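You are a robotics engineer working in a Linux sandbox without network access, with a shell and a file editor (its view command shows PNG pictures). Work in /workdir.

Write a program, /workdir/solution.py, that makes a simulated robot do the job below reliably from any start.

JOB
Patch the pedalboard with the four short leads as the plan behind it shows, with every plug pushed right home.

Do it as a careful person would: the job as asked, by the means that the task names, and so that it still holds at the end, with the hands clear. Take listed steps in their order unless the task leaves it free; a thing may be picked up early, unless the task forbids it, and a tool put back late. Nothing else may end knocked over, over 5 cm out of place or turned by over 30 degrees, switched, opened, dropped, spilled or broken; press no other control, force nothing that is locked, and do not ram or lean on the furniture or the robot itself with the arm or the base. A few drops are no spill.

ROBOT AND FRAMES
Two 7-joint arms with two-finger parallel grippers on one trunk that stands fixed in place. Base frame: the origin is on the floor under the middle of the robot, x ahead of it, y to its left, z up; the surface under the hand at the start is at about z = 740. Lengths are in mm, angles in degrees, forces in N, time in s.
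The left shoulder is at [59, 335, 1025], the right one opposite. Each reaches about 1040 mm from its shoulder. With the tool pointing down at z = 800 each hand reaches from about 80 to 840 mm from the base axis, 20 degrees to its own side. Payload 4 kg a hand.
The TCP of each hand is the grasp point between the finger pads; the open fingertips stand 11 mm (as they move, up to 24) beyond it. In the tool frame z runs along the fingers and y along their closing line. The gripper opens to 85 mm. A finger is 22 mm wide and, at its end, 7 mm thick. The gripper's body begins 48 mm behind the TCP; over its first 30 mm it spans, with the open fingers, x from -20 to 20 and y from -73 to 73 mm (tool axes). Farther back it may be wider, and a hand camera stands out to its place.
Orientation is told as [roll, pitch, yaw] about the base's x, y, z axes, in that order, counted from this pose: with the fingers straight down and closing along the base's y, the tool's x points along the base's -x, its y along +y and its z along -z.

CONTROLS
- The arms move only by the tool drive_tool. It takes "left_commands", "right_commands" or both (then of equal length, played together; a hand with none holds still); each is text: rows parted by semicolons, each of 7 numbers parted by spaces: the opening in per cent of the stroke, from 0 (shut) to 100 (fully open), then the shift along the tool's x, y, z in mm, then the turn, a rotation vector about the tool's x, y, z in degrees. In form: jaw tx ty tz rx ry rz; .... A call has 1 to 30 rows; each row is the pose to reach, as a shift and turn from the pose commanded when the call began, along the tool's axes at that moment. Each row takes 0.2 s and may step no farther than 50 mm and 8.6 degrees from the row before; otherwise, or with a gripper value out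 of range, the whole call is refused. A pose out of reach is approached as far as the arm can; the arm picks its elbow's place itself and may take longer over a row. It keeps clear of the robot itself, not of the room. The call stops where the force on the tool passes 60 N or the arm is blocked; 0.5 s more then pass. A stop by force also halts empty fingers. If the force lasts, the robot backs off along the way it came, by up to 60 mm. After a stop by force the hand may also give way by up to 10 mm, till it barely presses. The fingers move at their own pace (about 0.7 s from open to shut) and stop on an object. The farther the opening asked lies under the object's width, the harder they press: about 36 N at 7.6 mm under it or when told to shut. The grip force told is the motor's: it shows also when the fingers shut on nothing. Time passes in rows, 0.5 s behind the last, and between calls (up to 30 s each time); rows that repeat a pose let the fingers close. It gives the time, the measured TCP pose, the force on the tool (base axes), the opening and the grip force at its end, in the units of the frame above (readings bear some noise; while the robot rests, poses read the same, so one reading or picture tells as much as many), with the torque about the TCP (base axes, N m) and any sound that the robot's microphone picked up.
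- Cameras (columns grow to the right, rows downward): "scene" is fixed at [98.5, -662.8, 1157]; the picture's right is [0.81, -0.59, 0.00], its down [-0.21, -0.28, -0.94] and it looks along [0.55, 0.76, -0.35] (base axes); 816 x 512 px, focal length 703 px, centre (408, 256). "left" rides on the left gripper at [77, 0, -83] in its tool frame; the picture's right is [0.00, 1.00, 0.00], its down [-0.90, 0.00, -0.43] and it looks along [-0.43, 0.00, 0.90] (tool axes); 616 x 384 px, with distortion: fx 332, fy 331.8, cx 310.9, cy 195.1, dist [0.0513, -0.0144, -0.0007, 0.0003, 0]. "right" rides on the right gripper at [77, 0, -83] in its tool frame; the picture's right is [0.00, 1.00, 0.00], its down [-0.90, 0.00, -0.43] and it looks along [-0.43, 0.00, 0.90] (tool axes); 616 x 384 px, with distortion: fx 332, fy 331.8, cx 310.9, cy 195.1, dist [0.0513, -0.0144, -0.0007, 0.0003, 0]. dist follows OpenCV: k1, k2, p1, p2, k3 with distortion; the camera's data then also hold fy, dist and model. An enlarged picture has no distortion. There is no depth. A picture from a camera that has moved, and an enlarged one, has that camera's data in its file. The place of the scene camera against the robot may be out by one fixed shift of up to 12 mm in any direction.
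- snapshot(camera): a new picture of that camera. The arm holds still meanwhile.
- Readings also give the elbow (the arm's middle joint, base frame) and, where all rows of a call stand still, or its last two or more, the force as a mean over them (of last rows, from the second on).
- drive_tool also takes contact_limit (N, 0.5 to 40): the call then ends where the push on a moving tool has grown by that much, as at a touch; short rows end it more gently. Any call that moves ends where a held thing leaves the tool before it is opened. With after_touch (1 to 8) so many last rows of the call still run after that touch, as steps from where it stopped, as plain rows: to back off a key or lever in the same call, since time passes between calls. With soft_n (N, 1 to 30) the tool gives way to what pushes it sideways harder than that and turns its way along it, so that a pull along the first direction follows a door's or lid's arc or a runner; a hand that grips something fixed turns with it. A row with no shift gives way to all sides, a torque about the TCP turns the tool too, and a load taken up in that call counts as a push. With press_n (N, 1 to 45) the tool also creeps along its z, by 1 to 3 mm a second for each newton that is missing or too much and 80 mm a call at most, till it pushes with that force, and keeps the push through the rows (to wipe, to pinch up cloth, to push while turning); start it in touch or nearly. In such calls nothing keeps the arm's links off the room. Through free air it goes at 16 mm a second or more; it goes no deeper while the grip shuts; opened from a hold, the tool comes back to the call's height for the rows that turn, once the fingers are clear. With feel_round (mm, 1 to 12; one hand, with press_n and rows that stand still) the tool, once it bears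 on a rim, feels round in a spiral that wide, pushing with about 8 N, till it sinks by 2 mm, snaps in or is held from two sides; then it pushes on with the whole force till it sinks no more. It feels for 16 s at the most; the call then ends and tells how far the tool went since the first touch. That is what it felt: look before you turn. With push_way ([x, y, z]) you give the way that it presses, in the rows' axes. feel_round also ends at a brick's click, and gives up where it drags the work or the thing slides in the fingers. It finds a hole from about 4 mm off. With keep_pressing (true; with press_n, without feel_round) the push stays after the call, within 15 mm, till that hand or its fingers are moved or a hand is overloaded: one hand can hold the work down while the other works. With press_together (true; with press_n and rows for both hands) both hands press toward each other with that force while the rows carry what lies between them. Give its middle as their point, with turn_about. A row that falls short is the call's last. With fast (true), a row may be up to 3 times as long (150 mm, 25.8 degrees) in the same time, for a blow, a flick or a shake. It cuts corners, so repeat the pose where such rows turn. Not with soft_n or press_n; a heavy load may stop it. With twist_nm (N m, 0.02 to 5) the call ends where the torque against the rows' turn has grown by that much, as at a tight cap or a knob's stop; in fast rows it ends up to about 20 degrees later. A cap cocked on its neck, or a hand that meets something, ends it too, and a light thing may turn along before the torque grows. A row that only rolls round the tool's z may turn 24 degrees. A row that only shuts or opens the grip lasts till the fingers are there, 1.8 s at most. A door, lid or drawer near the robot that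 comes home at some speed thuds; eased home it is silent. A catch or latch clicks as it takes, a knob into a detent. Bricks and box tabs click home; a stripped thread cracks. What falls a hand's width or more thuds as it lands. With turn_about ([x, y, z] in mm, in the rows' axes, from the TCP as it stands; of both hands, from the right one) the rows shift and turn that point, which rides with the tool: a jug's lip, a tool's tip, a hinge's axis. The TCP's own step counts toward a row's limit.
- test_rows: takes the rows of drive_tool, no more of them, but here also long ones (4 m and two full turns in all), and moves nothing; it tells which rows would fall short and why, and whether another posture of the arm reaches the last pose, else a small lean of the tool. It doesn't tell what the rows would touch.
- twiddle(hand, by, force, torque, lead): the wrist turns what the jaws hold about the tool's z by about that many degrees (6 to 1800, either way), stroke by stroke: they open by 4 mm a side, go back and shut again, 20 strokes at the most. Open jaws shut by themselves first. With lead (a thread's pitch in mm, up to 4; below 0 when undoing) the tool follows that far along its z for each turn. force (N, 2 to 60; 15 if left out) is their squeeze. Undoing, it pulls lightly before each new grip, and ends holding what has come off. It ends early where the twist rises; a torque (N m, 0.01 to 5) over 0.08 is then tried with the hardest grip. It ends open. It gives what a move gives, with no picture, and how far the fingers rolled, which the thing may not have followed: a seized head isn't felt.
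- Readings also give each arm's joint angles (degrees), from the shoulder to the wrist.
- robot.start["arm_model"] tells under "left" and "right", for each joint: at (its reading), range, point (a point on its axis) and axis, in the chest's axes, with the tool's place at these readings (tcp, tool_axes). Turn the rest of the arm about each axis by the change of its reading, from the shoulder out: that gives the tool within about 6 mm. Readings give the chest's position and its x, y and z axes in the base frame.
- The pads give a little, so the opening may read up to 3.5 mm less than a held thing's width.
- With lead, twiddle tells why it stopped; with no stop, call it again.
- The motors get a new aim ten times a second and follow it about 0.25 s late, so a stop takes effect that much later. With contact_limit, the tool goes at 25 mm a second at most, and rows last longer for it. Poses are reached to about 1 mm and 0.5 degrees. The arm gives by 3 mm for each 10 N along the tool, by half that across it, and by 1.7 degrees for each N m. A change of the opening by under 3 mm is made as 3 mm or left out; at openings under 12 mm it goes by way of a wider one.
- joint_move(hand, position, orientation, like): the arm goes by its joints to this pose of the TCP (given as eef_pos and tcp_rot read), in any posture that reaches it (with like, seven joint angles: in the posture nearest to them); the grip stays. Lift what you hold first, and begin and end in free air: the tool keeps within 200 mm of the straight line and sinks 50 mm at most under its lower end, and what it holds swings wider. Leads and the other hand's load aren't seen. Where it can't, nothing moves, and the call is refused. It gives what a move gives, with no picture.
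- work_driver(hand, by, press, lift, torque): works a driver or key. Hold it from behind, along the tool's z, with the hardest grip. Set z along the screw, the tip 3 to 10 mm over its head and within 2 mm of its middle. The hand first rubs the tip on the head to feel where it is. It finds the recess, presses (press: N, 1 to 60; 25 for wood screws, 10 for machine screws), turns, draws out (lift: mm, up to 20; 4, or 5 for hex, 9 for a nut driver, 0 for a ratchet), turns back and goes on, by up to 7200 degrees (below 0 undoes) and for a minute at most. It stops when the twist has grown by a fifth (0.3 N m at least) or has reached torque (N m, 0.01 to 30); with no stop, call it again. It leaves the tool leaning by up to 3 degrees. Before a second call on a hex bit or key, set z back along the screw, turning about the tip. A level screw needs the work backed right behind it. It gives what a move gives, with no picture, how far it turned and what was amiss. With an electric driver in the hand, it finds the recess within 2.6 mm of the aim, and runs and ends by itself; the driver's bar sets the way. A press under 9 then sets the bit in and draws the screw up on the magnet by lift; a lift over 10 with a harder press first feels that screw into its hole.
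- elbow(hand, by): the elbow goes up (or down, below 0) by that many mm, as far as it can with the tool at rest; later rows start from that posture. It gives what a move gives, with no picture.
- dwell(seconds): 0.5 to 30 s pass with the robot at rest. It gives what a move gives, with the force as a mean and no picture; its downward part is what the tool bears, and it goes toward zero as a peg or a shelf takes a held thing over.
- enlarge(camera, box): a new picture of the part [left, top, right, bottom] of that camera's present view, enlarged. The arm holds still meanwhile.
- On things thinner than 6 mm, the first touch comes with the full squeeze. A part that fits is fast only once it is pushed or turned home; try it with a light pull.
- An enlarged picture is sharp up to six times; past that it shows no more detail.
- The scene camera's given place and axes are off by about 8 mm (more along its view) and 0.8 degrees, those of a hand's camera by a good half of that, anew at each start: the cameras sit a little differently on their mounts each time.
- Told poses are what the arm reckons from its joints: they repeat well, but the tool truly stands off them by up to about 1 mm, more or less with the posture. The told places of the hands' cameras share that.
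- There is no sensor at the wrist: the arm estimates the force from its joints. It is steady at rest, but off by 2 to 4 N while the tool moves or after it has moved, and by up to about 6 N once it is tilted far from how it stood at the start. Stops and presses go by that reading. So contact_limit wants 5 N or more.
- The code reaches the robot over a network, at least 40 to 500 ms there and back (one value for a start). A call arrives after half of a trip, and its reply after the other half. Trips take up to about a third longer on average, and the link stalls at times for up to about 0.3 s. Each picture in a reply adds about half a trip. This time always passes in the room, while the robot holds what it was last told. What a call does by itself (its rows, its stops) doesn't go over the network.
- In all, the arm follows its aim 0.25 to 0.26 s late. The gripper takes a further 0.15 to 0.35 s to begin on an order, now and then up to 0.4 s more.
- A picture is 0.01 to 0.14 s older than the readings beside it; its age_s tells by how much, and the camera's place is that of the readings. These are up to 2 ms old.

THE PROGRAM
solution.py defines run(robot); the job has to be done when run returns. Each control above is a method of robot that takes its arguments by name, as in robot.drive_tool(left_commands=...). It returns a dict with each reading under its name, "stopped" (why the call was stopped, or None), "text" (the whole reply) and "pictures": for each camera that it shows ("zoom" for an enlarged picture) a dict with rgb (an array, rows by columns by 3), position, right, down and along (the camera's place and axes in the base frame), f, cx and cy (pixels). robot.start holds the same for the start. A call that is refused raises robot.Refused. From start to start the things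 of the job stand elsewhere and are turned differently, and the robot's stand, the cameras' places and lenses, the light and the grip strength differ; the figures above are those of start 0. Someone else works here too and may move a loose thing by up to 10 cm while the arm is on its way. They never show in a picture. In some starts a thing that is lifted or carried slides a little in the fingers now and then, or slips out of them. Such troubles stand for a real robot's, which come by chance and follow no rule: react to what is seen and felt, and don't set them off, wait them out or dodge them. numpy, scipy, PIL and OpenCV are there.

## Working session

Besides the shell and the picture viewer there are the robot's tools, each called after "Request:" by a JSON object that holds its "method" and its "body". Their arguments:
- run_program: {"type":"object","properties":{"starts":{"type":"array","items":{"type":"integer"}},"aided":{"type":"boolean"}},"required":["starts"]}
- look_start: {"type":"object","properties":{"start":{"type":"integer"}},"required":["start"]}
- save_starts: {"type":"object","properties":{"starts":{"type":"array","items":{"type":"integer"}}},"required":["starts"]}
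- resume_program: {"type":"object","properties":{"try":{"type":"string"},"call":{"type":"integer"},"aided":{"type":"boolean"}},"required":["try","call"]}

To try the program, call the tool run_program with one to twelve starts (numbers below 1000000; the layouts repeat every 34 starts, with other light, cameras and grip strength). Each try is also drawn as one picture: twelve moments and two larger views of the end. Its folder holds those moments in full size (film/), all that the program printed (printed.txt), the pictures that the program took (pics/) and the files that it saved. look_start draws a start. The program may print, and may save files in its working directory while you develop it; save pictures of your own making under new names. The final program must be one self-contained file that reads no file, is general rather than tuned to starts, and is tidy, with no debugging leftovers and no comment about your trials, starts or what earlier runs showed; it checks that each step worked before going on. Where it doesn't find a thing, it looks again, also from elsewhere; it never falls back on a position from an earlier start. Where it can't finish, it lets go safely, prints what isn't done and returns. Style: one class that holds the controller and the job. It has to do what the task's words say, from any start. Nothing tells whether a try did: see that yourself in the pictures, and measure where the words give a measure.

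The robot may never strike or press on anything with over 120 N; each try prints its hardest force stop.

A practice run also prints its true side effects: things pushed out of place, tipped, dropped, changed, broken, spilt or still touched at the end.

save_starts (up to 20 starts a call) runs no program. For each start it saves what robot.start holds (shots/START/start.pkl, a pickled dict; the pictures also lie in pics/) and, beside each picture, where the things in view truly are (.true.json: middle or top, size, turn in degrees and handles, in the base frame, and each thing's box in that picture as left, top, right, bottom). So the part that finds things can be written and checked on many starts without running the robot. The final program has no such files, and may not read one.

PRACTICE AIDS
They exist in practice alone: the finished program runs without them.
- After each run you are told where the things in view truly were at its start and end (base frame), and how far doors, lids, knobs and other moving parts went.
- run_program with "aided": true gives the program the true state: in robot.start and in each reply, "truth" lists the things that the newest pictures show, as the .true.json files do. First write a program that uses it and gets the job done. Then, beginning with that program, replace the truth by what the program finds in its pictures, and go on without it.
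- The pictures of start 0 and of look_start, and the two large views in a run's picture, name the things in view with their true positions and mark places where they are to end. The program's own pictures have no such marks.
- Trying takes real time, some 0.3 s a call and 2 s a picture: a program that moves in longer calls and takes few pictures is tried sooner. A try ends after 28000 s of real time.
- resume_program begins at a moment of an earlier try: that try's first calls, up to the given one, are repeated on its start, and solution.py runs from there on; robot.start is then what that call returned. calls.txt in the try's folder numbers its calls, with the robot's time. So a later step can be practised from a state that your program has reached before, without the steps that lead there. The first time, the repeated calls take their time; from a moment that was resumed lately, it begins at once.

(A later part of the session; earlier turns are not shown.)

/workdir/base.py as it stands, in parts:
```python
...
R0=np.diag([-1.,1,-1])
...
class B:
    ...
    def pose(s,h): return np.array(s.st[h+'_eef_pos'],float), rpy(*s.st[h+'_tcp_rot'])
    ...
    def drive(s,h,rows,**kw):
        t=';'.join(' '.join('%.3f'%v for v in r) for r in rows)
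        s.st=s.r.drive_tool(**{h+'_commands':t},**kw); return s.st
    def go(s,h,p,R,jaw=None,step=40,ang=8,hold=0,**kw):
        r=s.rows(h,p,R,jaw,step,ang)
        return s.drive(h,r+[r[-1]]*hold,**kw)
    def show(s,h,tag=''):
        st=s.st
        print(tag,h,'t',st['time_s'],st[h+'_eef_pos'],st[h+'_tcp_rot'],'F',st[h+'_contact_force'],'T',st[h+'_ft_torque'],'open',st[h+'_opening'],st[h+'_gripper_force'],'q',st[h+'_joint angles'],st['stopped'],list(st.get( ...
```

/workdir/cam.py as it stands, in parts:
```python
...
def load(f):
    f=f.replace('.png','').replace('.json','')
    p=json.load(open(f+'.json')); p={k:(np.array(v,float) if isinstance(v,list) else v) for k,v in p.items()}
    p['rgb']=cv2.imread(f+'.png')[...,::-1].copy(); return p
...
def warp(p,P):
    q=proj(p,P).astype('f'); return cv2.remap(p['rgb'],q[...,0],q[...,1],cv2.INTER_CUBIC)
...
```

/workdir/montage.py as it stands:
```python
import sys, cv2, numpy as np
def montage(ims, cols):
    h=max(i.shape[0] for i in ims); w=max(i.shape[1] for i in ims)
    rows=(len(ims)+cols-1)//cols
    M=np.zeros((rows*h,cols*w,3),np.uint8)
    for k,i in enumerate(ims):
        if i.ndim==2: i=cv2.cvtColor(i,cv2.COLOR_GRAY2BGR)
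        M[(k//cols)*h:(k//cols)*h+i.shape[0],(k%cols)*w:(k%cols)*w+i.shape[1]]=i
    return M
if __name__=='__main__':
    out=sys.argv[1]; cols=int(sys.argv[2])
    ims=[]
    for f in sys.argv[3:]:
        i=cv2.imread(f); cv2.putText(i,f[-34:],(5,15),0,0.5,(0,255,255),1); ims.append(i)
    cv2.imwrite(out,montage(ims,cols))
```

```bash
cd /workdir; D=$(ls -d runs/* | tail -1); sed 's/ q \[.*\] \(None\|.*\) \[\]/ \1/' $D/printed.txt;  python3 montage.py v/a.png 3 $(ls $D/pics/*.png | grep -v 000_ )
```

```text
 left t 3.0 [602.8, 167.8, 850.2] [0.3, -10.1, 89.0] F [-0.1, 1.1, 1.3] T [-0.14, -0.19, 0.11] open 34.5 0.1 None
 left t 4.4 [603.5, 151.2, 784.9] [-0.2, -9.8, 89.0] F [1.6, -0.2, -0.5] T [0.26, 0.17, 0.13] open 34.5 0.0 None
 left t 6.1 [603.5, 152.2, 765.9] [-0.2, -9.7, 89.0] F [0.3, -0.1, -0.4] T [0.04, -0.16, 0.08] open 34.5 0.1 None
 left t 7.2 [602.9, 151.8, 766.3] [-0.1, -10.4, 89.0] F [0.3, 0.0, -0.8] T [0.05, 0.01, 0.06] open 34.5 0.1 None
 left t 9.0 [603.0, 151.9, 766.2] [-0.1, -10.4, 89.0] F [0.4, 0.1, -0.8] T [0.04, 0.01, 0.06] open 13.9 35.8 None
[ 0.41221071 -0.21191349 19.44544098]
 left t 10.3 [603.7, 151.4, 826.4] [0.2, -10.0, 89.0] F [0.2, -0.2, -0.7] T [0.0, -0.03, 0.28] open 13.9 35.7 None
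 left t 13.6 [595.3, 217.2, 828.8] [0.0, -10.1, 0.1] F [-0.1, 0.3, 0.0] T [0.14, 0.04, 0.29] open 13.9 35.6 None
[616.02928291 217.21191349 799.22160068] left t 14.7 [616.6, 217.4, 798.2] [0.0, -10.0, -0.2] F [-0.2, 0.4, -0.7] T [0.01, -0.16, 0.02] open 13.9 36.5 None
[616.02928291 217.21191349 799.22160068] left t 15.8 [616.2, 217.6, 799.7] [-0.1, -10.0, -0.2] F [-0.5, 0.1, -0.8] T [0.03, -0.24, 0.08] open 13.9 35.5 None
[616.02928291 217.21191349 799.22160068] left t 17.0 [615.8, 216.6, 799.5] [0.0, -10.0, 0.3] F [-0.1, -0.1, -0.7] T [0.0, -0.16, 0.14] open 13.9 35.6 None
[616.02928291 217.21191349 799.22160068] left t 18.1 [616.5, 217.7, 799.5] [0.0, -10.0, -0.1] F [-0.2, 0.2, -1.1] T [-0.1, -0.2, 0.14] open 13.9 35.8 None
 right t 23.5 [700.1, 44.8, 850.9] [19.9, 0.0, 0.1] F [0.4, -0.1, -0.4] T [0.05, -0.01, -0.03] open 0.0 29.0 None
 right t 25.4 [700.2, 49.8, 831.8] [20.0, 0.0, 0.1] F [-0.7, -0.3, 0.9] T [-0.01, -0.29, 0.1] open 0.0 28.8 None
 right t 27.7 [700.1, 49.6, 831.4] [20.7, -0.3, 0.1] F [-13.8, -9.4, 35.0] T [-0.07, 0.11, 0.12] open 0.0 28.1 None
    [('purple j', [631.0, 218.0, 781.0], 104.0, 90), ('purple j', [614.0, -110.0, 747.0], -154.0, 89), ('pedalboa', [741.0, 22.0, 781.0], -90.0, 0)]
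    [('purple j', [631.0, 218.0, 781.0], 104.0, 90), ('purple j', [614.0, -110.0, 747.0], -154.0, 89), ('pedalboa', [741.0, 22.0, 781.0], -90.0, 0)]
0 left t 31.2 [618.9, 217.7, 799.5] [0.0, -10.1, -0.1] F [-0.9, 0.7, -1.4] T [-0.22, -0.32, 0.12] open 13.9 35.8 None
1 left t 32.9 [622.7, 217.7, 799.5] [0.0, -10.0, -0.1] F [-1.0, 1.1, -1.7] T [-0.17, -0.36, 0.12] open 13.9 35.7 None
2 left t 34.6 [623.4, 217.7, 799.2] [0.1, -9.9, 0.0] F [-5.4, 1.6, 0.7] T [-0.16, -0.32, 0.12] open 13.9 35.7 None
3 left t 36.4 [623.6, 217.6, 799.5] [0.2, -9.6, 0.0] F [-12.7, 2.3, 3.2] T [-0.08, -0.33, 0.21] open 13.9 35.8 None
4 left t 38.1 [623.7, 217.5, 799.7] [0.3, -9.3, 0.0] F [-17.2, 2.9, 5.1] T [-0.06, -0.31, 0.24] open 13.9 35.5 None
5 left t 39.8 [623.9, 217.4, 799.7] [0.3, -9.1, 0.0] F [-22.1, 2.6, 6.6] T [-0.07, -0.28, 0.23] open 13.9 35.4 None
6 left t 41.5 [633.6, 217.3, 798.6] [0.1, -9.5, -0.1] F [-8.5, 1.0, 0.9] T [-0.06, -0.17, 0.11] open 13.9 35.5 None
7 left t 43.2 [634.6, 217.3, 798.9] [0.1, -9.3, -0.2] F [-12.3, 1.0, 2.4] T [-0.01, -0.12, 0.14] open 13.9 36.1 None
8 left t 45.0 [637.8, 217.1, 799.0] [0.2, -9.2, -0.1] F [-11.4, 1.7, 2.3] T [-0.02, -0.01, 0.2] open 13.9 36.4 None
9 left t 46.7 [639.6, 217.1, 799.1] [0.2, -9.0, -0.1] F [-14.7, 1.5, 3.7] T [-0.03, 0.05, 0.22] open 13.9 35.5 None
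10 left t 48.4 [640.2, 217.2, 799.3] [0.2, -8.7, -0.2] F [-18.9, 2.0, 5.6] T [-0.02, 0.09, 0.25] open 13.9 36.0 None
11 left t 50.1 [641.1, 217.2, 799.3] [0.3, -8.4, -0.2] F [-23.0, 2.8, 7.0] T [-0.02, 0.15, 0.23] open 13.9 35.4 None
12 left t 51.8 [642.4, 217.2, 799.4] [0.4, -8.3, -0.2] F [-27.2, 3.6, 9.6] T [0.0, 0.18, 0.2] open 13.9 35.8 None
13 left t 53.6 [647.9, 217.2, 799.5] [0.3, -8.3, -0.1] F [-21.5, 3.3, 7.3] T [0.01, 0.21, 0.15] open 13.9 35.8 None
14 left t 55.3 [651.5, 217.0, 799.3] [0.3, -8.3, -0.2] F [-21.5, 2.6, 7.2] T [0.11, 0.3, 0.09] open 13.9 35.8 None
 right t 55.3 [700.5, 49.8, 831.4] [20.7, -0.4, 0.1] F [-11.6, -8.0, 34.0] T [-0.04, 0.09, 0.15] open 0.0 29.0 None
    [('purple j', [665.0, 218.0, 781.0], 52.0, 91), ('purple j', [613.0, -109.0, 747.0], -153.0, 89), ('pedalboa', [741.0, 22.0, 781.0], -90.0, 0)]
 left t 57.4 [658.1, 216.9, 799.0] [0.2, -9.6, -0.4] F [-8.6, -0.2, 1.8] T [0.18, -0.13, 0.12] open 29.6 0.3 None
 left t 59.3 [651.3, 217.6, 859.0] [0.2, -10.2, -0.1] F [-0.8, 0.1, -0.3] T [0.05, -0.32, 0.14] open 29.6 0.1 None
    [('purple j', [668.0, 218.0, 781.0], 66.0, 91), ('purple j', [612.0, -109.0, 747.0], -154.0, 89), ('pedalboa', [742.0, 22.0, 781.0], -90.0, 0)]
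```

View /workdir/v/a.png

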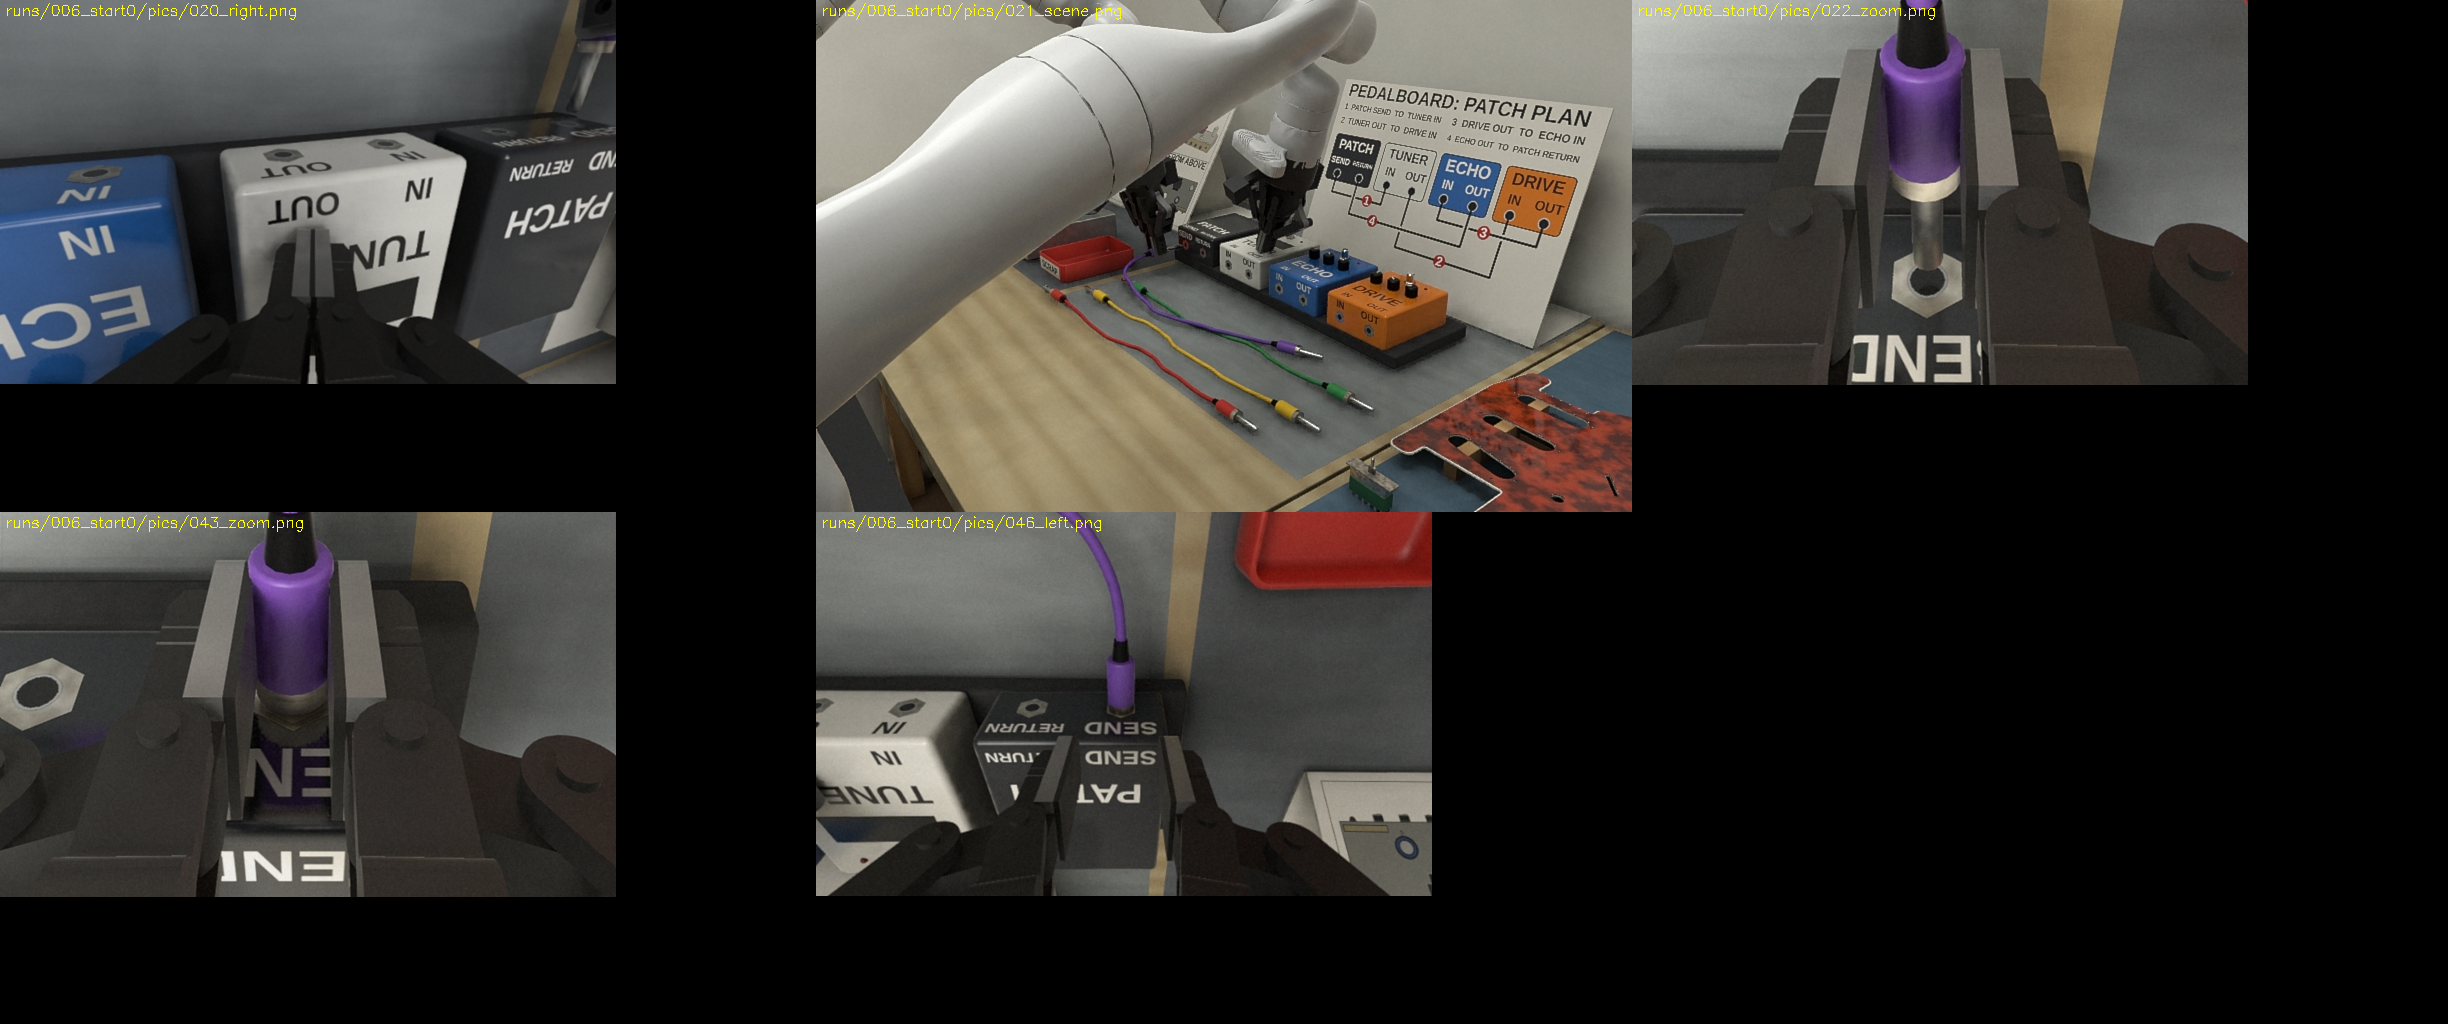

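```bash
cd /workdir; sed -n 14,22p runs/006_start0/calls.txt; cat >> base.py <<'E'
def things(r):
    t=r['truth']; return t['things'] if isinstance(t,dict) else t
def tr(r,*names): print('   ',[(t['name'][:8],t['centre'],t.get('yaw'),t.get('tilt')) for t in things(r) if any(n in t['name'] for n in names)])
def extra(b): 
    e=[l for l in b.st['text'].split('\n') if not l.startswith(('left_','right_','chest','time','left joints','right joints'))]
    if e: print('   ',e)
E
sed -i "s/,'q',st\[h+'_joint angles'\],st\['stopped'\],list(st.get('pictures',{})))/,st['stopped'])/" base.py
cat base.py > solution.py; cat >> solution.py <<'E'
def run(robot):
    b=B(robot); h='left'
    b.st=robot.dwell(seconds=0.5); b.show(h); print(list(b.st))
    R=b.pose(h)[1]
    d=R.T@[1,0,0]
    for f,n in ((8,15),(12,10),(16,10),(20,10),(25,10),(30,10),(35,10)):
        b.drive(h,[[0,0,0,0,0,0,0]]*n,press_n=f,push_way=list(d),soft_n=2); b.show(h,f); extra(b)
        r=robot.enlarge(camera=h,box=[230,200,390,384]); tr(r,'purple jack','pedal')
    print(list(b.st))
    b.st=robot.dwell(seconds=0.5); b.show(h)
    b.drive(h,[[35,0,0,0,0,0,0]]*2); b.jaw[h]=35; b.show(h)
    b.drive(h,[[35,0,0,-i,0,0,0] for i in (5,10,20,40,60,60)]); b.show(h)
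    r=robot.snapshot(camera=h); tr(r,'purple jack','pedal')
    # small steps
    for dd in ([.2,0,0],[.2,0,0],[.5,0,0],[1,0,0],[-.2,0,0],[-.5,0,0],[-1,0,0],[0,.2,0],[0,.2,0],[0,.5,0],[0,-.2,0],[0,-.5,0],[0,-1,0],[0,0,.2],[0,0,.5],[0,0,-.2],[0,0,-.5],[0,0,-1],[5,0,0],[5,0,0],[5,0,0],[-5,0,0],[-5,0,0],[-5,0,0]):
        p0,R=b.pose(h)
        b.drive(h,[[35,*(R.T@dd),0,0,0]]*2); print(dd,(b.pose(h)[0]-p0).round(1),b.st[h+'_tcp_rot'])
E
```

```text
14 25.4 s drive_tool
15 27.7 s drive_tool
16 28.0 s snapshot
17 28.3 s snapshot
18 28.6 s enlarge
19 31.2 s drive_tool
20 32.9 s drive_tool
21 34.6 s drive_tool
22 36.4 s drive_tool
```

Request:
{"method": "resume_program", "body": {"try": "006_start0", "call": 18, "aided": true}}

```text
start 0: the program ran to its end; ended at 87 s after 43 calls; force stops 0; side effects: pedal board is still touched; picture: runs/007_start0/film.png
truly, at the start (base frame, mm): red patch lead middle [460.0, 33.0, 743.0]; red jack plug middle [454.0, 239.0, 747.0], turned 162.0 degrees; red jack plug middle [467.0, -174.0, 747.0], turned 171.0 degrees; yellow patch lead middle [509.0, -8.0, 743.0]; yellow jack plug middle [502.0, 199.0, 747.0], turned 176.0 degrees; yellow jack plug middle [516.0, -215.0, 747.0], turned 5.0 degrees; green patch lead middle [572.0, -16.0, 743.0]; green jack plug middle [559.0, 191.0, 747.0], turned 167.0 degrees; green jack plug middle [584.0, -222.0, 747.0], turned 22.0 degrees; purple patch lead middle [615.0, -39.0, 743.0]; purple jack plug middle [603.0, 168.0, 747.0], turned 177.0 degrees; purple jack plug middle [627.0, -246.0, 747.0], turned 7.0 degrees; red scrap tray middle [548.0, 320.0, 756.0], turned -90.0 degrees; green blade switch middle [483.0, -345.0, 763.0], turned -90.0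 degrees; cream switch tip middle [458.0, -410.0, 748.0], turned -90.0 degrees; blue shielding can middle [525.0, 515.0, 841.0], turned -90.0 degrees
truly, at the end (base frame, mm): red patch lead middle [460.0, 33.0, 743.0]; red jack plug middle [454.0, 239.0, 747.0], turned 162.0 degrees; red jack plug middle [467.0, -174.0, 747.0], turned 171.0 degrees; yellow patch lead middle [509.0, -8.0, 743.0]; yellow jack plug middle [502.0, 199.0, 747.0], turned 176.0 degrees; yellow jack plug middle [516.0, -215.0, 747.0], turned 5.0 degrees; green patch lead middle [572.0, -16.0, 743.0]; green jack plug middle [559.0, 191.0, 747.0], turned 166.0 degrees; green jack plug middle [584.0, -222.0, 747.0], turned 20.0 degrees; purple patch lead middle [587.0, 91.0, 755.0]; purple jack plug middle [685.0, 220.0, 781.0], turned 85.0 degrees; purple jack plug middle [611.0, -106.0, 747.0], turned -164.0 degrees; pedalboard middle [751.0, 22.0, 781.0], turned -93.0 degrees; red scrap tray middle [548.0, 320.0, 756.0], turned -90.0 degrees; patch plan card middle [919.0, -70.0, 883.0], turned -89.0 degrees; valve amplifier chassis middle [556.0, 570.0, 803.0], turned -90.0 degrees
 None
    [('purple j', [678.0, 219.0, 781.0], 92.0, 90), ('purple j', [612.0, -108.0, 747.0], -162.0, 90), ('pedalboa', [747.0, 22.0, 781.0], -92.0, 0)]
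35 left t 52.0 [669.4, 219.3, 801.1] [0.5, -4.1, -1.9] F [-33.9, 2.3, 3.7] T [-0.06, 0.4, 0.05] open 13.9 36.7 None
    [('purple j', [682.0, 219.0, 781.0], 106.0, 89), ('purple j', [612.0, -107.0, 747.0], -163.0, 90), ('pedalboa', [749.0, 22.0, 781.0], -92.0, 0)]
['stopped', 'text', 'time_s', 'left_eef_pos', 'left_tcp_rot', 'left_contact_force', 'left_mean force', 'left_ft_torque', 'left_opening', 'left_gripper_force', 'left_joint angles', 'left_elbow', 'right_eef_pos', 'right_tcp_rot', 'right_contact_force', 'right_mean force', 'right_still pressing with', 'right_ft_torque', 'right_opening', 'right_gripper_force', 'right_joint angles', 'right_elbow', "left joints allow a turn about the tool's z of", 'chest position', 'chest axes', 'truth', 'pictures']
 left t 53.5 [669.5, 219.3, 801.0] [0.7, -4.1, -2.0] F [-33.7, 2.0, 3.0] T [-0.04, 0.38, 0.05] open 13.9 36.0 None
 left t 56.3 [669.3, 219.4, 800.9] [0.7, -4.3, -2.0] F [-0.4, 0.5, -0.6] T [-0.02, 0.05, 0.06] open 29.6 0.0 None
 left t 58.9 [682.4, 220.3, 866.0] [0.3, -6.3, -1.5] F [0.0, 0.7, -0.5] T [0.04, 0.02, 0.05] open 29.6 0.0 None
    [('purple j', [685.0, 220.0, 781.0], 92.0, 90), ('purple j', [611.0, -106.0, 747.0], -164.0, 90), ('pedalboa', [751.0, 22.0, 781.0], -93.0, 0)]
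[0.2, 0, 0] [-0.4  0.2 -0.4] [0.3, -6.3, -1.5]
[0.2, 0, 0] [ 0.   0.  -0.1] [0.3, -6.3, -1.5]
[0.5, 0, 0] [0.9 0.1 0.5] [0.3, -6.3, -1.5]
[1, 0, 0] [ 0.8  0.2 -0.4] [0.3, -6.3, -1.5]
[-0.2, 0, 0] [0.  0.  0.1] [0.3, -6.4, -1.5]
[-0.5, 0, 0] [0. 0. 0.] [0.3, -6.3, -1.5]
[-1, 0, 0] [-1.7 -0.5 -0.2] [0.4, -6.3, -1.5]
[0, 0.2, 0] [0.1 0.  0.2] [0.3, -6.3, -1.5]
[0, 0.2, 0] [ 0.   0.  -0.1] [0.3, -6.3, -1.5]
[0, 0.5, 0] [0.2 0.6 0.9] [0.3, -6.4, -1.5]
[0, -0.2, 0] [ 0.   0.  -0.1] [0.3, -6.3, -1.5]
[0, -0.5, 0] [ 0.3 -0.8 -0.7] [0.3, -6.4, -1.5]
[0, -1, 0] [-0.1  0.  -0.1] [0.3, -6.3, -1.5]
[0, 0, 0.2] [0.1 0.  0. ] [0.3, -6.3, -1.5]
[0, 0, 0.5] [-0.5 -0.6  1.1] [0.3, -6.3, -1.5]
[0, 0, -0.2] [0.1 0.1 0.1] [0.3, -6.4, -1.5]
[0, 0, -0.5] [ 0.   0.3 -1. ] [0.3, -6.4, -1.4]
[0, 0, -1] [ 0.3 -0.2 -1.2] [0.3, -6.3, -1.4]
[5, 0, 0] [ 4.4 -0.5  0.2] [0.3, -6.3, -1.5]
[5, 0, 0] [ 4.8 -0.1 -0.3] [0.3, -6.3, -1.5]
[5, 0, 0] [5.1 0.3 0.3] [0.3, -6.3, -1.5]
[-5, 0, 0] [-4.5  0.3  0. ] [0.4, -6.4, -1.5]
[-5, 0, 0] [-5.3  0.1  0.4] [0.3, -6.4, -1.5]
[-5, 0, 0] [-4.9  0.   0. ] [0.4, -6.4, -1.5]
```

```bash
cd /workdir; D=$(ls -d runs/* | tail -1); cat $D/printed.txt
```

```text
 left t 30.0 [615.3, 217.5, 800.3] [0.0, -10.1, -0.1] F [-0.4, 0.5, -1.3] T [-0.25, -0.31, 0.18] open 13.9 36.1 None
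['stopped', 'text', 'time_s', 'left_eef_pos', 'left_tcp_rot', 'left_contact_force', 'left_mean force', 'left_ft_torque', 'left_opening', 'left_gripper_force', 'left_joint angles', 'left_elbow', 'right_eef_pos', 'right_tcp_rot', 'right_contact_force', 'right_mean force', 'right_still pressing with', 'right_ft_torque', 'right_opening', 'right_gripper_force', 'right_joint angles', 'right_elbow', 'chest position', 'chest axes', 'truth', 'pictures']
8 left t 33.6 [639.1, 217.2, 801.1] [0.9, -9.2, -0.8] F [-3.6, 1.0, 0.7] T [-0.02, -0.34, 0.06] open 13.9 35.2 None
    [('purple j', [654.0, 218.0, 782.0], 110.0, 89), ('purple j', [613.0, -109.0, 747.0], -156.0, 90), ('pedalboa', [741.0, 22.0, 781.0], -90.0, 0)]
12 left t 36.8 [639.8, 217.5, 801.3] [1.0, -8.8, -0.9] F [-11.5, 1.6, 0.4] T [-0.01, -0.35, 0.15] open 13.9 36.3 None
    [('purple j', [655.0, 218.0, 782.0], 116.0, 89), ('purple j', [613.0, -109.0, 747.0], -156.0, 90), ('pedalboa', [741.0, 22.0, 781.0], -90.0, 0)]
16 left t 39.8 [640.0, 217.5, 801.5] [1.1, -8.4, -0.9] F [-15.8, 1.3, 0.6] T [0.0, -0.29, 0.17] open 13.9 35.5 None
    [('purple j', [655.0, 218.0, 782.0], 119.0, 88), ('purple j', [613.0, -109.0, 747.0], -156.0, 90), ('pedalboa', [741.0, 22.0, 781.0], -90.0, 0)]
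20 left t 42.9 [642.5, 217.6, 800.9] [1.1, -8.3, -1.0] F [-20.0, 2.1, 1.2] T [0.0, -0.3, 0.12] open 13.9 35.8 None
    [('purple j', [657.0, 218.0, 781.0], 110.0, 89), ('purple j', [613.0, -109.0, 747.0], -156.0, 90), ('pedalboa', [741.0, 22.0, 781.0], -90.0, 0)]
25 left t 45.9 [654.5, 217.5, 801.2] [0.3, -6.3, -1.0] F [-23.7, 3.0, 1.4] T [-0.23, 0.15, 0.21] open 13.9 35.7 None
    ['heard: snap']
    [('purple j', [668.0, 218.0, 781.0], 116.0, 89), ('purple j', [613.0, -109.0, 747.0], -156.0, 90), ('pedalboa', [742.0, 22.0, 781.0], -90.0, 0)]
30 left t 48.9 [664.5, 219.2, 800.5] [0.3, -5.8, -1.5] F [-29.3, 3.1, 1.4] T [-0.18, 0.07, 0.11] open 13.9 35.7 None
    [('purple j', [678.0, 219.0, 781.0], 92.0, 90), ('purple j', [612.0, -108.0, 747.0], -162.0, 90), ('pedalboa', [747.0, 22.0, 781.0], -92.0, 0)]
35 left t 52.0 [669.4, 219.3, 801.1] [0.5, -4.1, -1.9] F [-33.9, 2.3, 3.7] T [-0.06, 0.4, 0.05] open 13.9 36.7 None
    [('purple j', [682.0, 219.0, 781.0], 106.0, 89), ('purple j', [612.0, -107.0, 747.0], -163.0, 90), ('pedalboa', [749.0, 22.0, 781.0], -92.0, 0)]
['stopped', 'text', 'time_s', 'left_eef_pos', 'left_tcp_rot', 'left_contact_force', 'left_mean force', 'left_ft_torque', 'left_opening', 'left_gripper_force', 'left_joint angles', 'left_elbow', 'right_eef_pos', 'right_tcp_rot', 'right_contact_force', 'right_mean force', 'right_still pressing with', 'right_ft_torque', 'right_opening', 'right_gripper_force', 'right_joint angles', 'right_elbow', "left joints allow a turn about the tool's z of", 'chest position', 'chest axes', 'truth', 'pictures']
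 left t 53.5 [669.5, 219.3, 801.0] [0.7, -4.1, -2.0] F [-33.7, 2.0, 3.0] T [-0.04, 0.38, 0.05] open 13.9 36.0 None
 left t 56.3 [669.3, 219.4, 800.9] [0.7, -4.3, -2.0] F [-0.4, 0.5, -0.6] T [-0.02, 0.05, 0.06] open 29.6 0.0 None
 left t 58.9 [682.4, 220.3, 866.0] [0.3, -6.3, -1.5] F [0.0, 0.7, -0.5] T [0.04, 0.02, 0.05] open 29.6 0.0 None
    [('purple j', [685.0, 220.0, 781.0], 92.0, 90), ('purple j', [611.0, -106.0, 747.0], -164.0, 90), ('pedalboa', [751.0, 22.0, 781.0], -93.0, 0)]
[0.2, 0, 0] [-0.4  0.2 -0.4] [0.3, -6.3, -1.5]
[0.2, 0, 0] [ 0.   0.  -0.1] [0.3, -6.3, -1.5]
[0.5, 0, 0] [0.9 0.1 0.5] [0.3, -6.3, -1.5]
[1, 0, 0] [ 0.8  0.2 -0.4] [0.3, -6.3, -1.5]
[-0.2, 0, 0] [0.  0.  0.1] [0.3, -6.4, -1.5]
[-0.5, 0, 0] [0. 0. 0.] [0.3, -6.3, -1.5]
[-1, 0, 0] [-1.7 -0.5 -0.2] [0.4, -6.3, -1.5]
[0, 0.2, 0] [0.1 0.  0.2] [0.3, -6.3, -1.5]
[0, 0.2, 0] [ 0.   0.  -0.1] [0.3, -6.3, -1.5]
[0, 0.5, 0] [0.2 0.6 0.9] [0.3, -6.4, -1.5]
[0, -0.2, 0] [ 0.   0.  -0.1] [0.3, -6.3, -1.5]
[0, -0.5, 0] [ 0.3 -0.8 -0.7] [0.3, -6.4, -1.5]
[0, -1, 0] [-0.1  0.  -0.1] [0.3, -6.3, -1.5]
[0, 0, 0.2] [0.1 0.  0. ] [0.3, -6.3, -1.5]
[0, 0, 0.5] [-0.5 -0.6  1.1] [0.3, -6.3, -1.5]
[0, 0, -0.2] [0.1 0.1 0.1] [0.3, -6.4, -1.5]
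[0, 0, -0.5] [ 0.   0.3 -1. ] [0.3, -6.4, -1.4]
[0, 0, -1] [ 0.3 -0.2 -1.2] [0.3, -6.3, -1.4]
[5, 0, 0] [ 4.4 -0.5  0.2] [0.3, -6.3, -1.5]
[5, 0, 0] [ 4.8 -0.1 -0.3] [0.3, -6.3, -1.5]
[5, 0, 0] [5.1 0.3 0.3] [0.3, -6.3, -1.5]
[-5, 0, 0] [-4.5  0.3  0. ] [0.4, -6.4, -1.5]
[-5, 0, 0] [-5.3  0.1  0.4] [0.3, -6.4, -1.5]
[-5, 0, 0] [-4.9  0.   0. ] [0.4, -6.4, -1.5]
```

```bash
cd /workdir; python3 - <<'E'
import cv2, numpy as np, pickle, json
from montage import montage
from cam import *
ims=[]
for s in range(40):
    st=pickle.load(open(f'shots/{s}/start.pkl','rb'))
    q=np.array([st['left_joint angles'],st['right_joint angles']])
    if abs(q-[-11,30,-48,79,22,80,143]).max()>25 or st['pictures']['left']['f']!=332: print(s,q.tolist(),st['left_eef_pos'],st['right_eef_pos'],st['pictures']['left']['f'],st['pictures']['right']['f'])
for s in (7,9,12,14,16,19,20,24,33):
    st=pickle.load(open(f'shots/{s}/start.pkl','rb'))
    y,x=np.meshgrid(np.arange(450,-450,-1.5),np.arange(850,250,-1.5))
    P=np.stack([x,y,x*0+747],-1)
    a=warp(st['pictures']['left'],P); b=warp(st['pictures']['right'],P)
    mid=(st['left_eef_pos'][1]+st['right_eef_pos'][1])/2
    i=np.where((y>mid)[...,None],a,b)[...,::-1].copy(); cv2.putText(i,str(s),(5,15),0,0.5,(0,255,255),1); ims.append(i)
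cv2.imwrite('v/a.png',montage(ims,3))
E
```

```text
5 [[14.9, 21.6, -23.9, 77.2, 8.6, 83.0, 141.6], [34.6, 36.0, 74.6, 85.1, -34.7, 85.0, -139.8]] [449.0, 97.6, 1069.9] [516.6, -392.1, 1021.6] 332.0 332.0
6 [[5.4, 19.2, -30.4, 84.7, 9.8, 78.8, 143.6], [-35.3, 34.5, -78.6, 83.0, 33.8, 89.4, 138.7]] [439.4, 135.5, 1053.6] [476.7, -261.8, 1066.0] 332.0 332.0
12 [[141.4, -47.0, 83.5, 88.3, 46.9, 95.8, 125.3], [-29.8, 21.7, -71.8, 86.2, 20.6, 87.0, 138.1]] [481.1, 253.2, 1043.9] [415.0, -198.2, 1094.1] 332.0 332.0
13 [[-2.9, 32.9, -41.7, 76.9, 21.7, 78.2, 141.4], [35.0, 22.2, 58.5, 87.4, -19.0, 81.0, -155.5]] [521.9, 151.7, 1008.4] [483.9, -365.8, 1051.8] 332.0 332.0
14 [[9.4, 35.0, -30.6, 70.3, 17.3, 79.0, 141.4], [46.2, 20.8, 70.7, 95.2, -20.1, 78.2, -152.6]] [534.4, 99.5, 1004.1] [450.8, -360.3, 1040.6] 332.0 332.0
17 [[-36.5, 27.0, -66.4, 88.4, 24.9, 80.9, 148.4], [-14.0, 26.3, -45.4, 79.4, 18.6, 81.9, 149.0]] [465.5, 280.3, 1045.8] [498.7, -215.1, 1052.3] 332.0 332.0
21 [[7.6, 23.8, -34.1, 82.8, 13.3, 77.5, 137.7], [-40.8, 33.3, -80.9, 85.6, 32.9, 88.7, 140.9]] [448.9, 102.9, 1035.5] [464.5, -282.6, 1066.8] 332.0 332.0
22 [[4.6, 18.4, -30.3, 85.1, 9.3, 79.0, 144.5], [-35.1, 34.4, -78.1, 83.3, 33.5, 88.9, 138.8]] [437.6, 141.6, 1056.6] [476.7, -260.5, 1063.7] 332.0 332.0
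25 [[2.3, 9.8, -21.3, 85.0, 3.5, 85.9, 156.4], [-0.8, 17.7, -37.1, 80.1, 10.6, 85.6, 144.2]] [414.2, 201.1, 1108.2] [434.9, -149.0, 1094.7] 332.0 332.0
29 [[-0.6, 33.0, -40.3, 74.4, 21.0, 79.9, 141.5], [-43.8, 30.7, -81.1, 84.0, 30.3, 90.7, 144.5]] [524.3, 141.2, 1018.3] [456.4, -295.4, 1087.2] 332.0 332.0
30 [[-12.4, 28.5, -46.6, 78.8, 20.5, 81.3, 146.1], [-41.3, 28.5, -77.0, 81.1, 27.8, 91.7, 146.9]] [505.2, 201.3, 1042.1] [460.4, -290.3, 1100.9] 332.0 332.0
33 [[-41.0, 27.0, -74.2, 82.5, 26.0, 89.6, 148.7], [18.9, 23.6, -22.0, 74.9, 8.6, 83.0, 139.8]] [458.7, 290.2, 1093.5] [453.6, -74.7, 1065.3] 332.0 332.0
37 [[137.7, -44.7, 80.8, 86.6, 44.7, 98.8, 128.2], [-13.2, 29.8, -49.9, 78.0, 22.6, 82.4, 144.2]] [471.0, 271.7, 1072.0] [506.5, -196.6, 1043.6] 332.0 332.0
```

View /workdir/v/a.png

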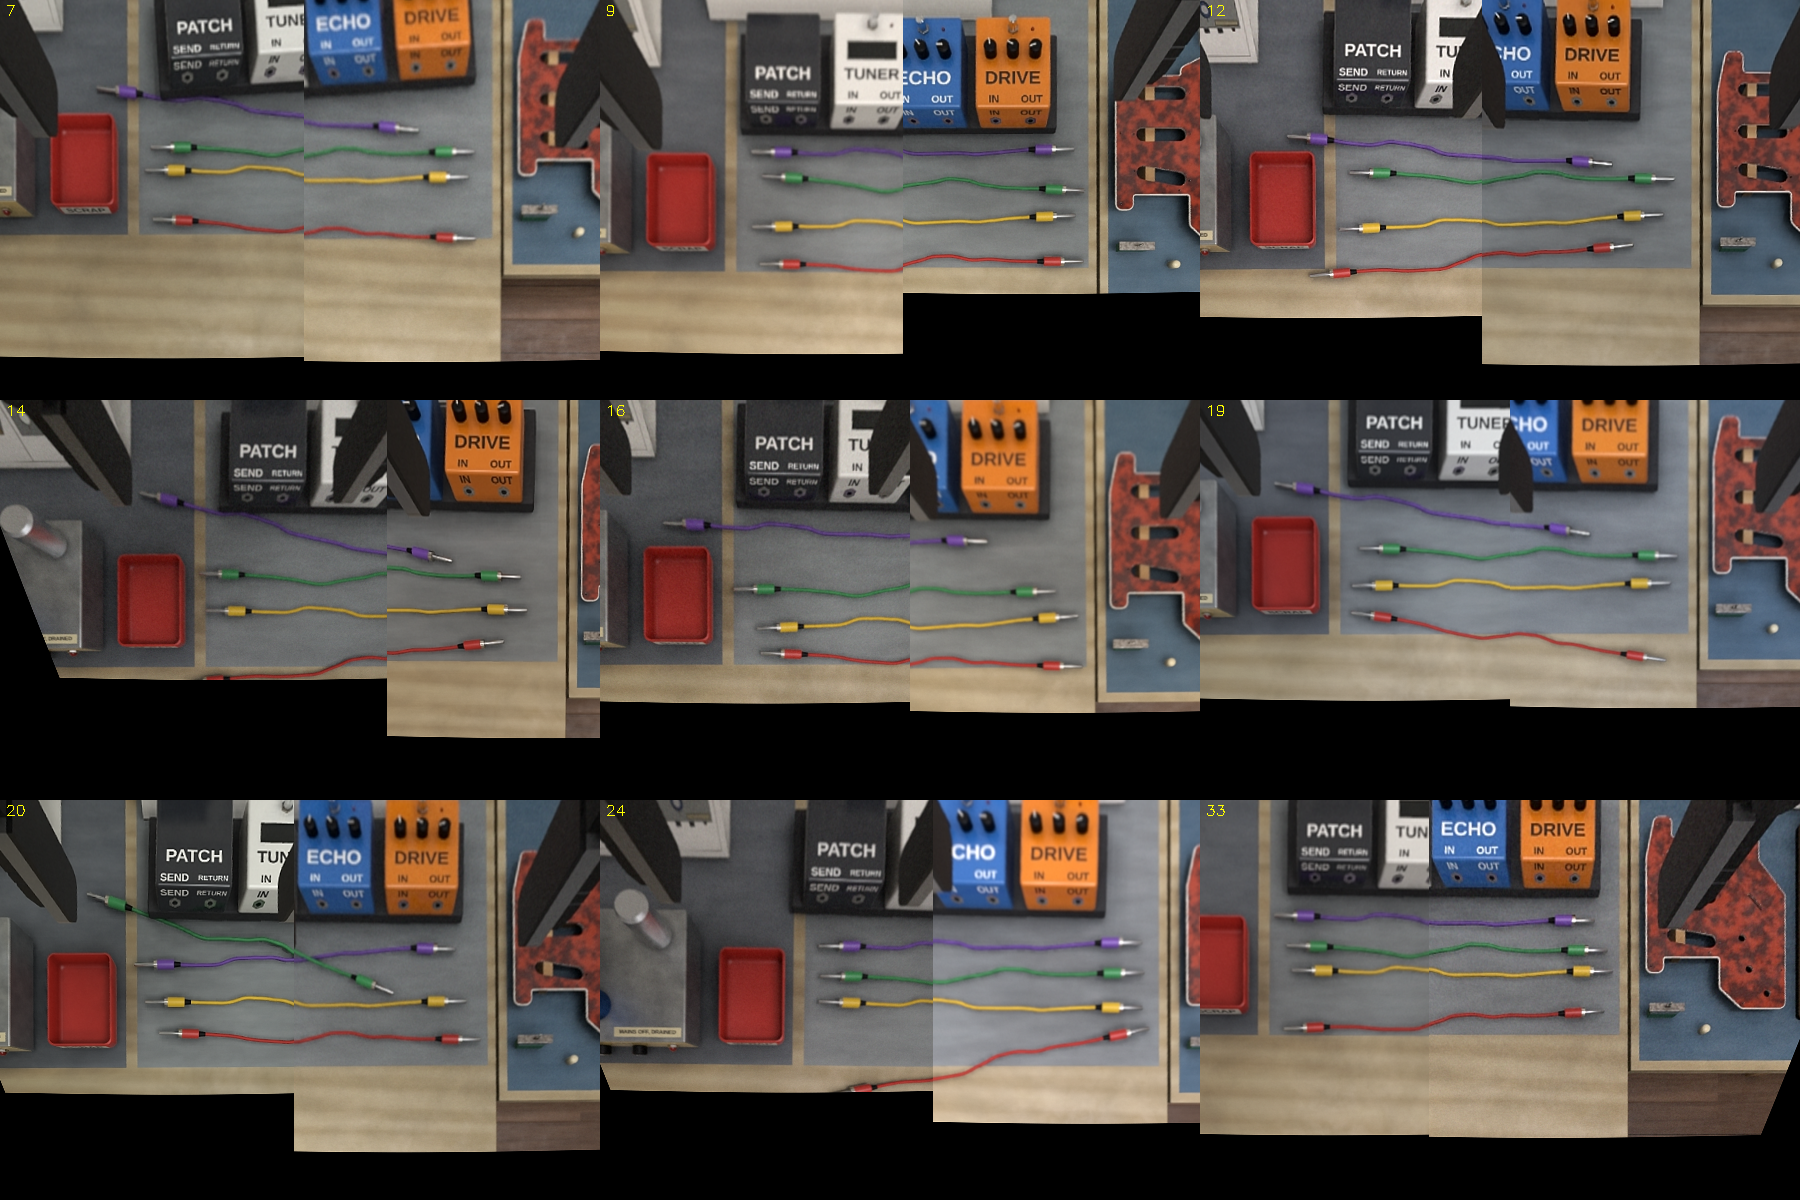

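```bash
cd /workdir; cat base.py > solution.py; cat >> solution.py <<'E'
import pickle
def hand(yaw,pitch,roll=0): return Rot.from_euler('ZXY',[yaw,roll,pitch],degrees=True).as_matrix()@R0
def run(robot):
    b=B(robot); data=[]
    def snap(h,tag):
        r=robot.snapshot(camera=h); data.append((tag,h,r['pictures'][h],b.pose(h),things(r))); return r
    for h,s in (('left',1),('right',-1)):
        b.st=robot.joint_move(hand=h,position=[470,s*170,1050],orientation=[0,0,0],like=[-11,28,-48,82,22,80,143]); b.show(h); print(b.st[h+'_joint angles'])
    for h in ('left','right'): snap(h,'over')
    bd=None
    b.go('right',[380,-320,1000],hand(0,0))
    b.go('left',[560,30,1100],hand(0,0))
    r=snap('left','top')
    bd=[t for d in data for t in d[4] if t['name']=='pedalboard']
    print(bd[:1])
    bd=bd[0]; O=np.array([bd['centre'][0]-70,bd['centre'][1],740.])
    for h,s in (('left',1),('right',-1)):
        for k,(p,yaw,pitch,roll) in enumerate([((-70,140,130),0,-25,0),((-80,130,90),90,-10,0),((-70,60,110),45,-20,0),((-60,90,110),-15,-15,35),((-90,-20,150),0,-25,10),((-90,90,230),0,0,0)]):
            b.go(h,O+np.array(p)*[1,s,1],hand(s*yaw,pitch,-s*roll),hold=1); b.show(h); print(b.st[h+'_joint angles'])
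            snap(h,'cal%d'%k)
        b.go(h,[380,s*320,1000],hand(0,0))
    pickle.dump((bd,[(d[0],d[1],{k:v for k,v in d[2].items()},d[3],d[4]) for d in data]),open('data.pkl','wb'))
E
```

```text
(no output)
```

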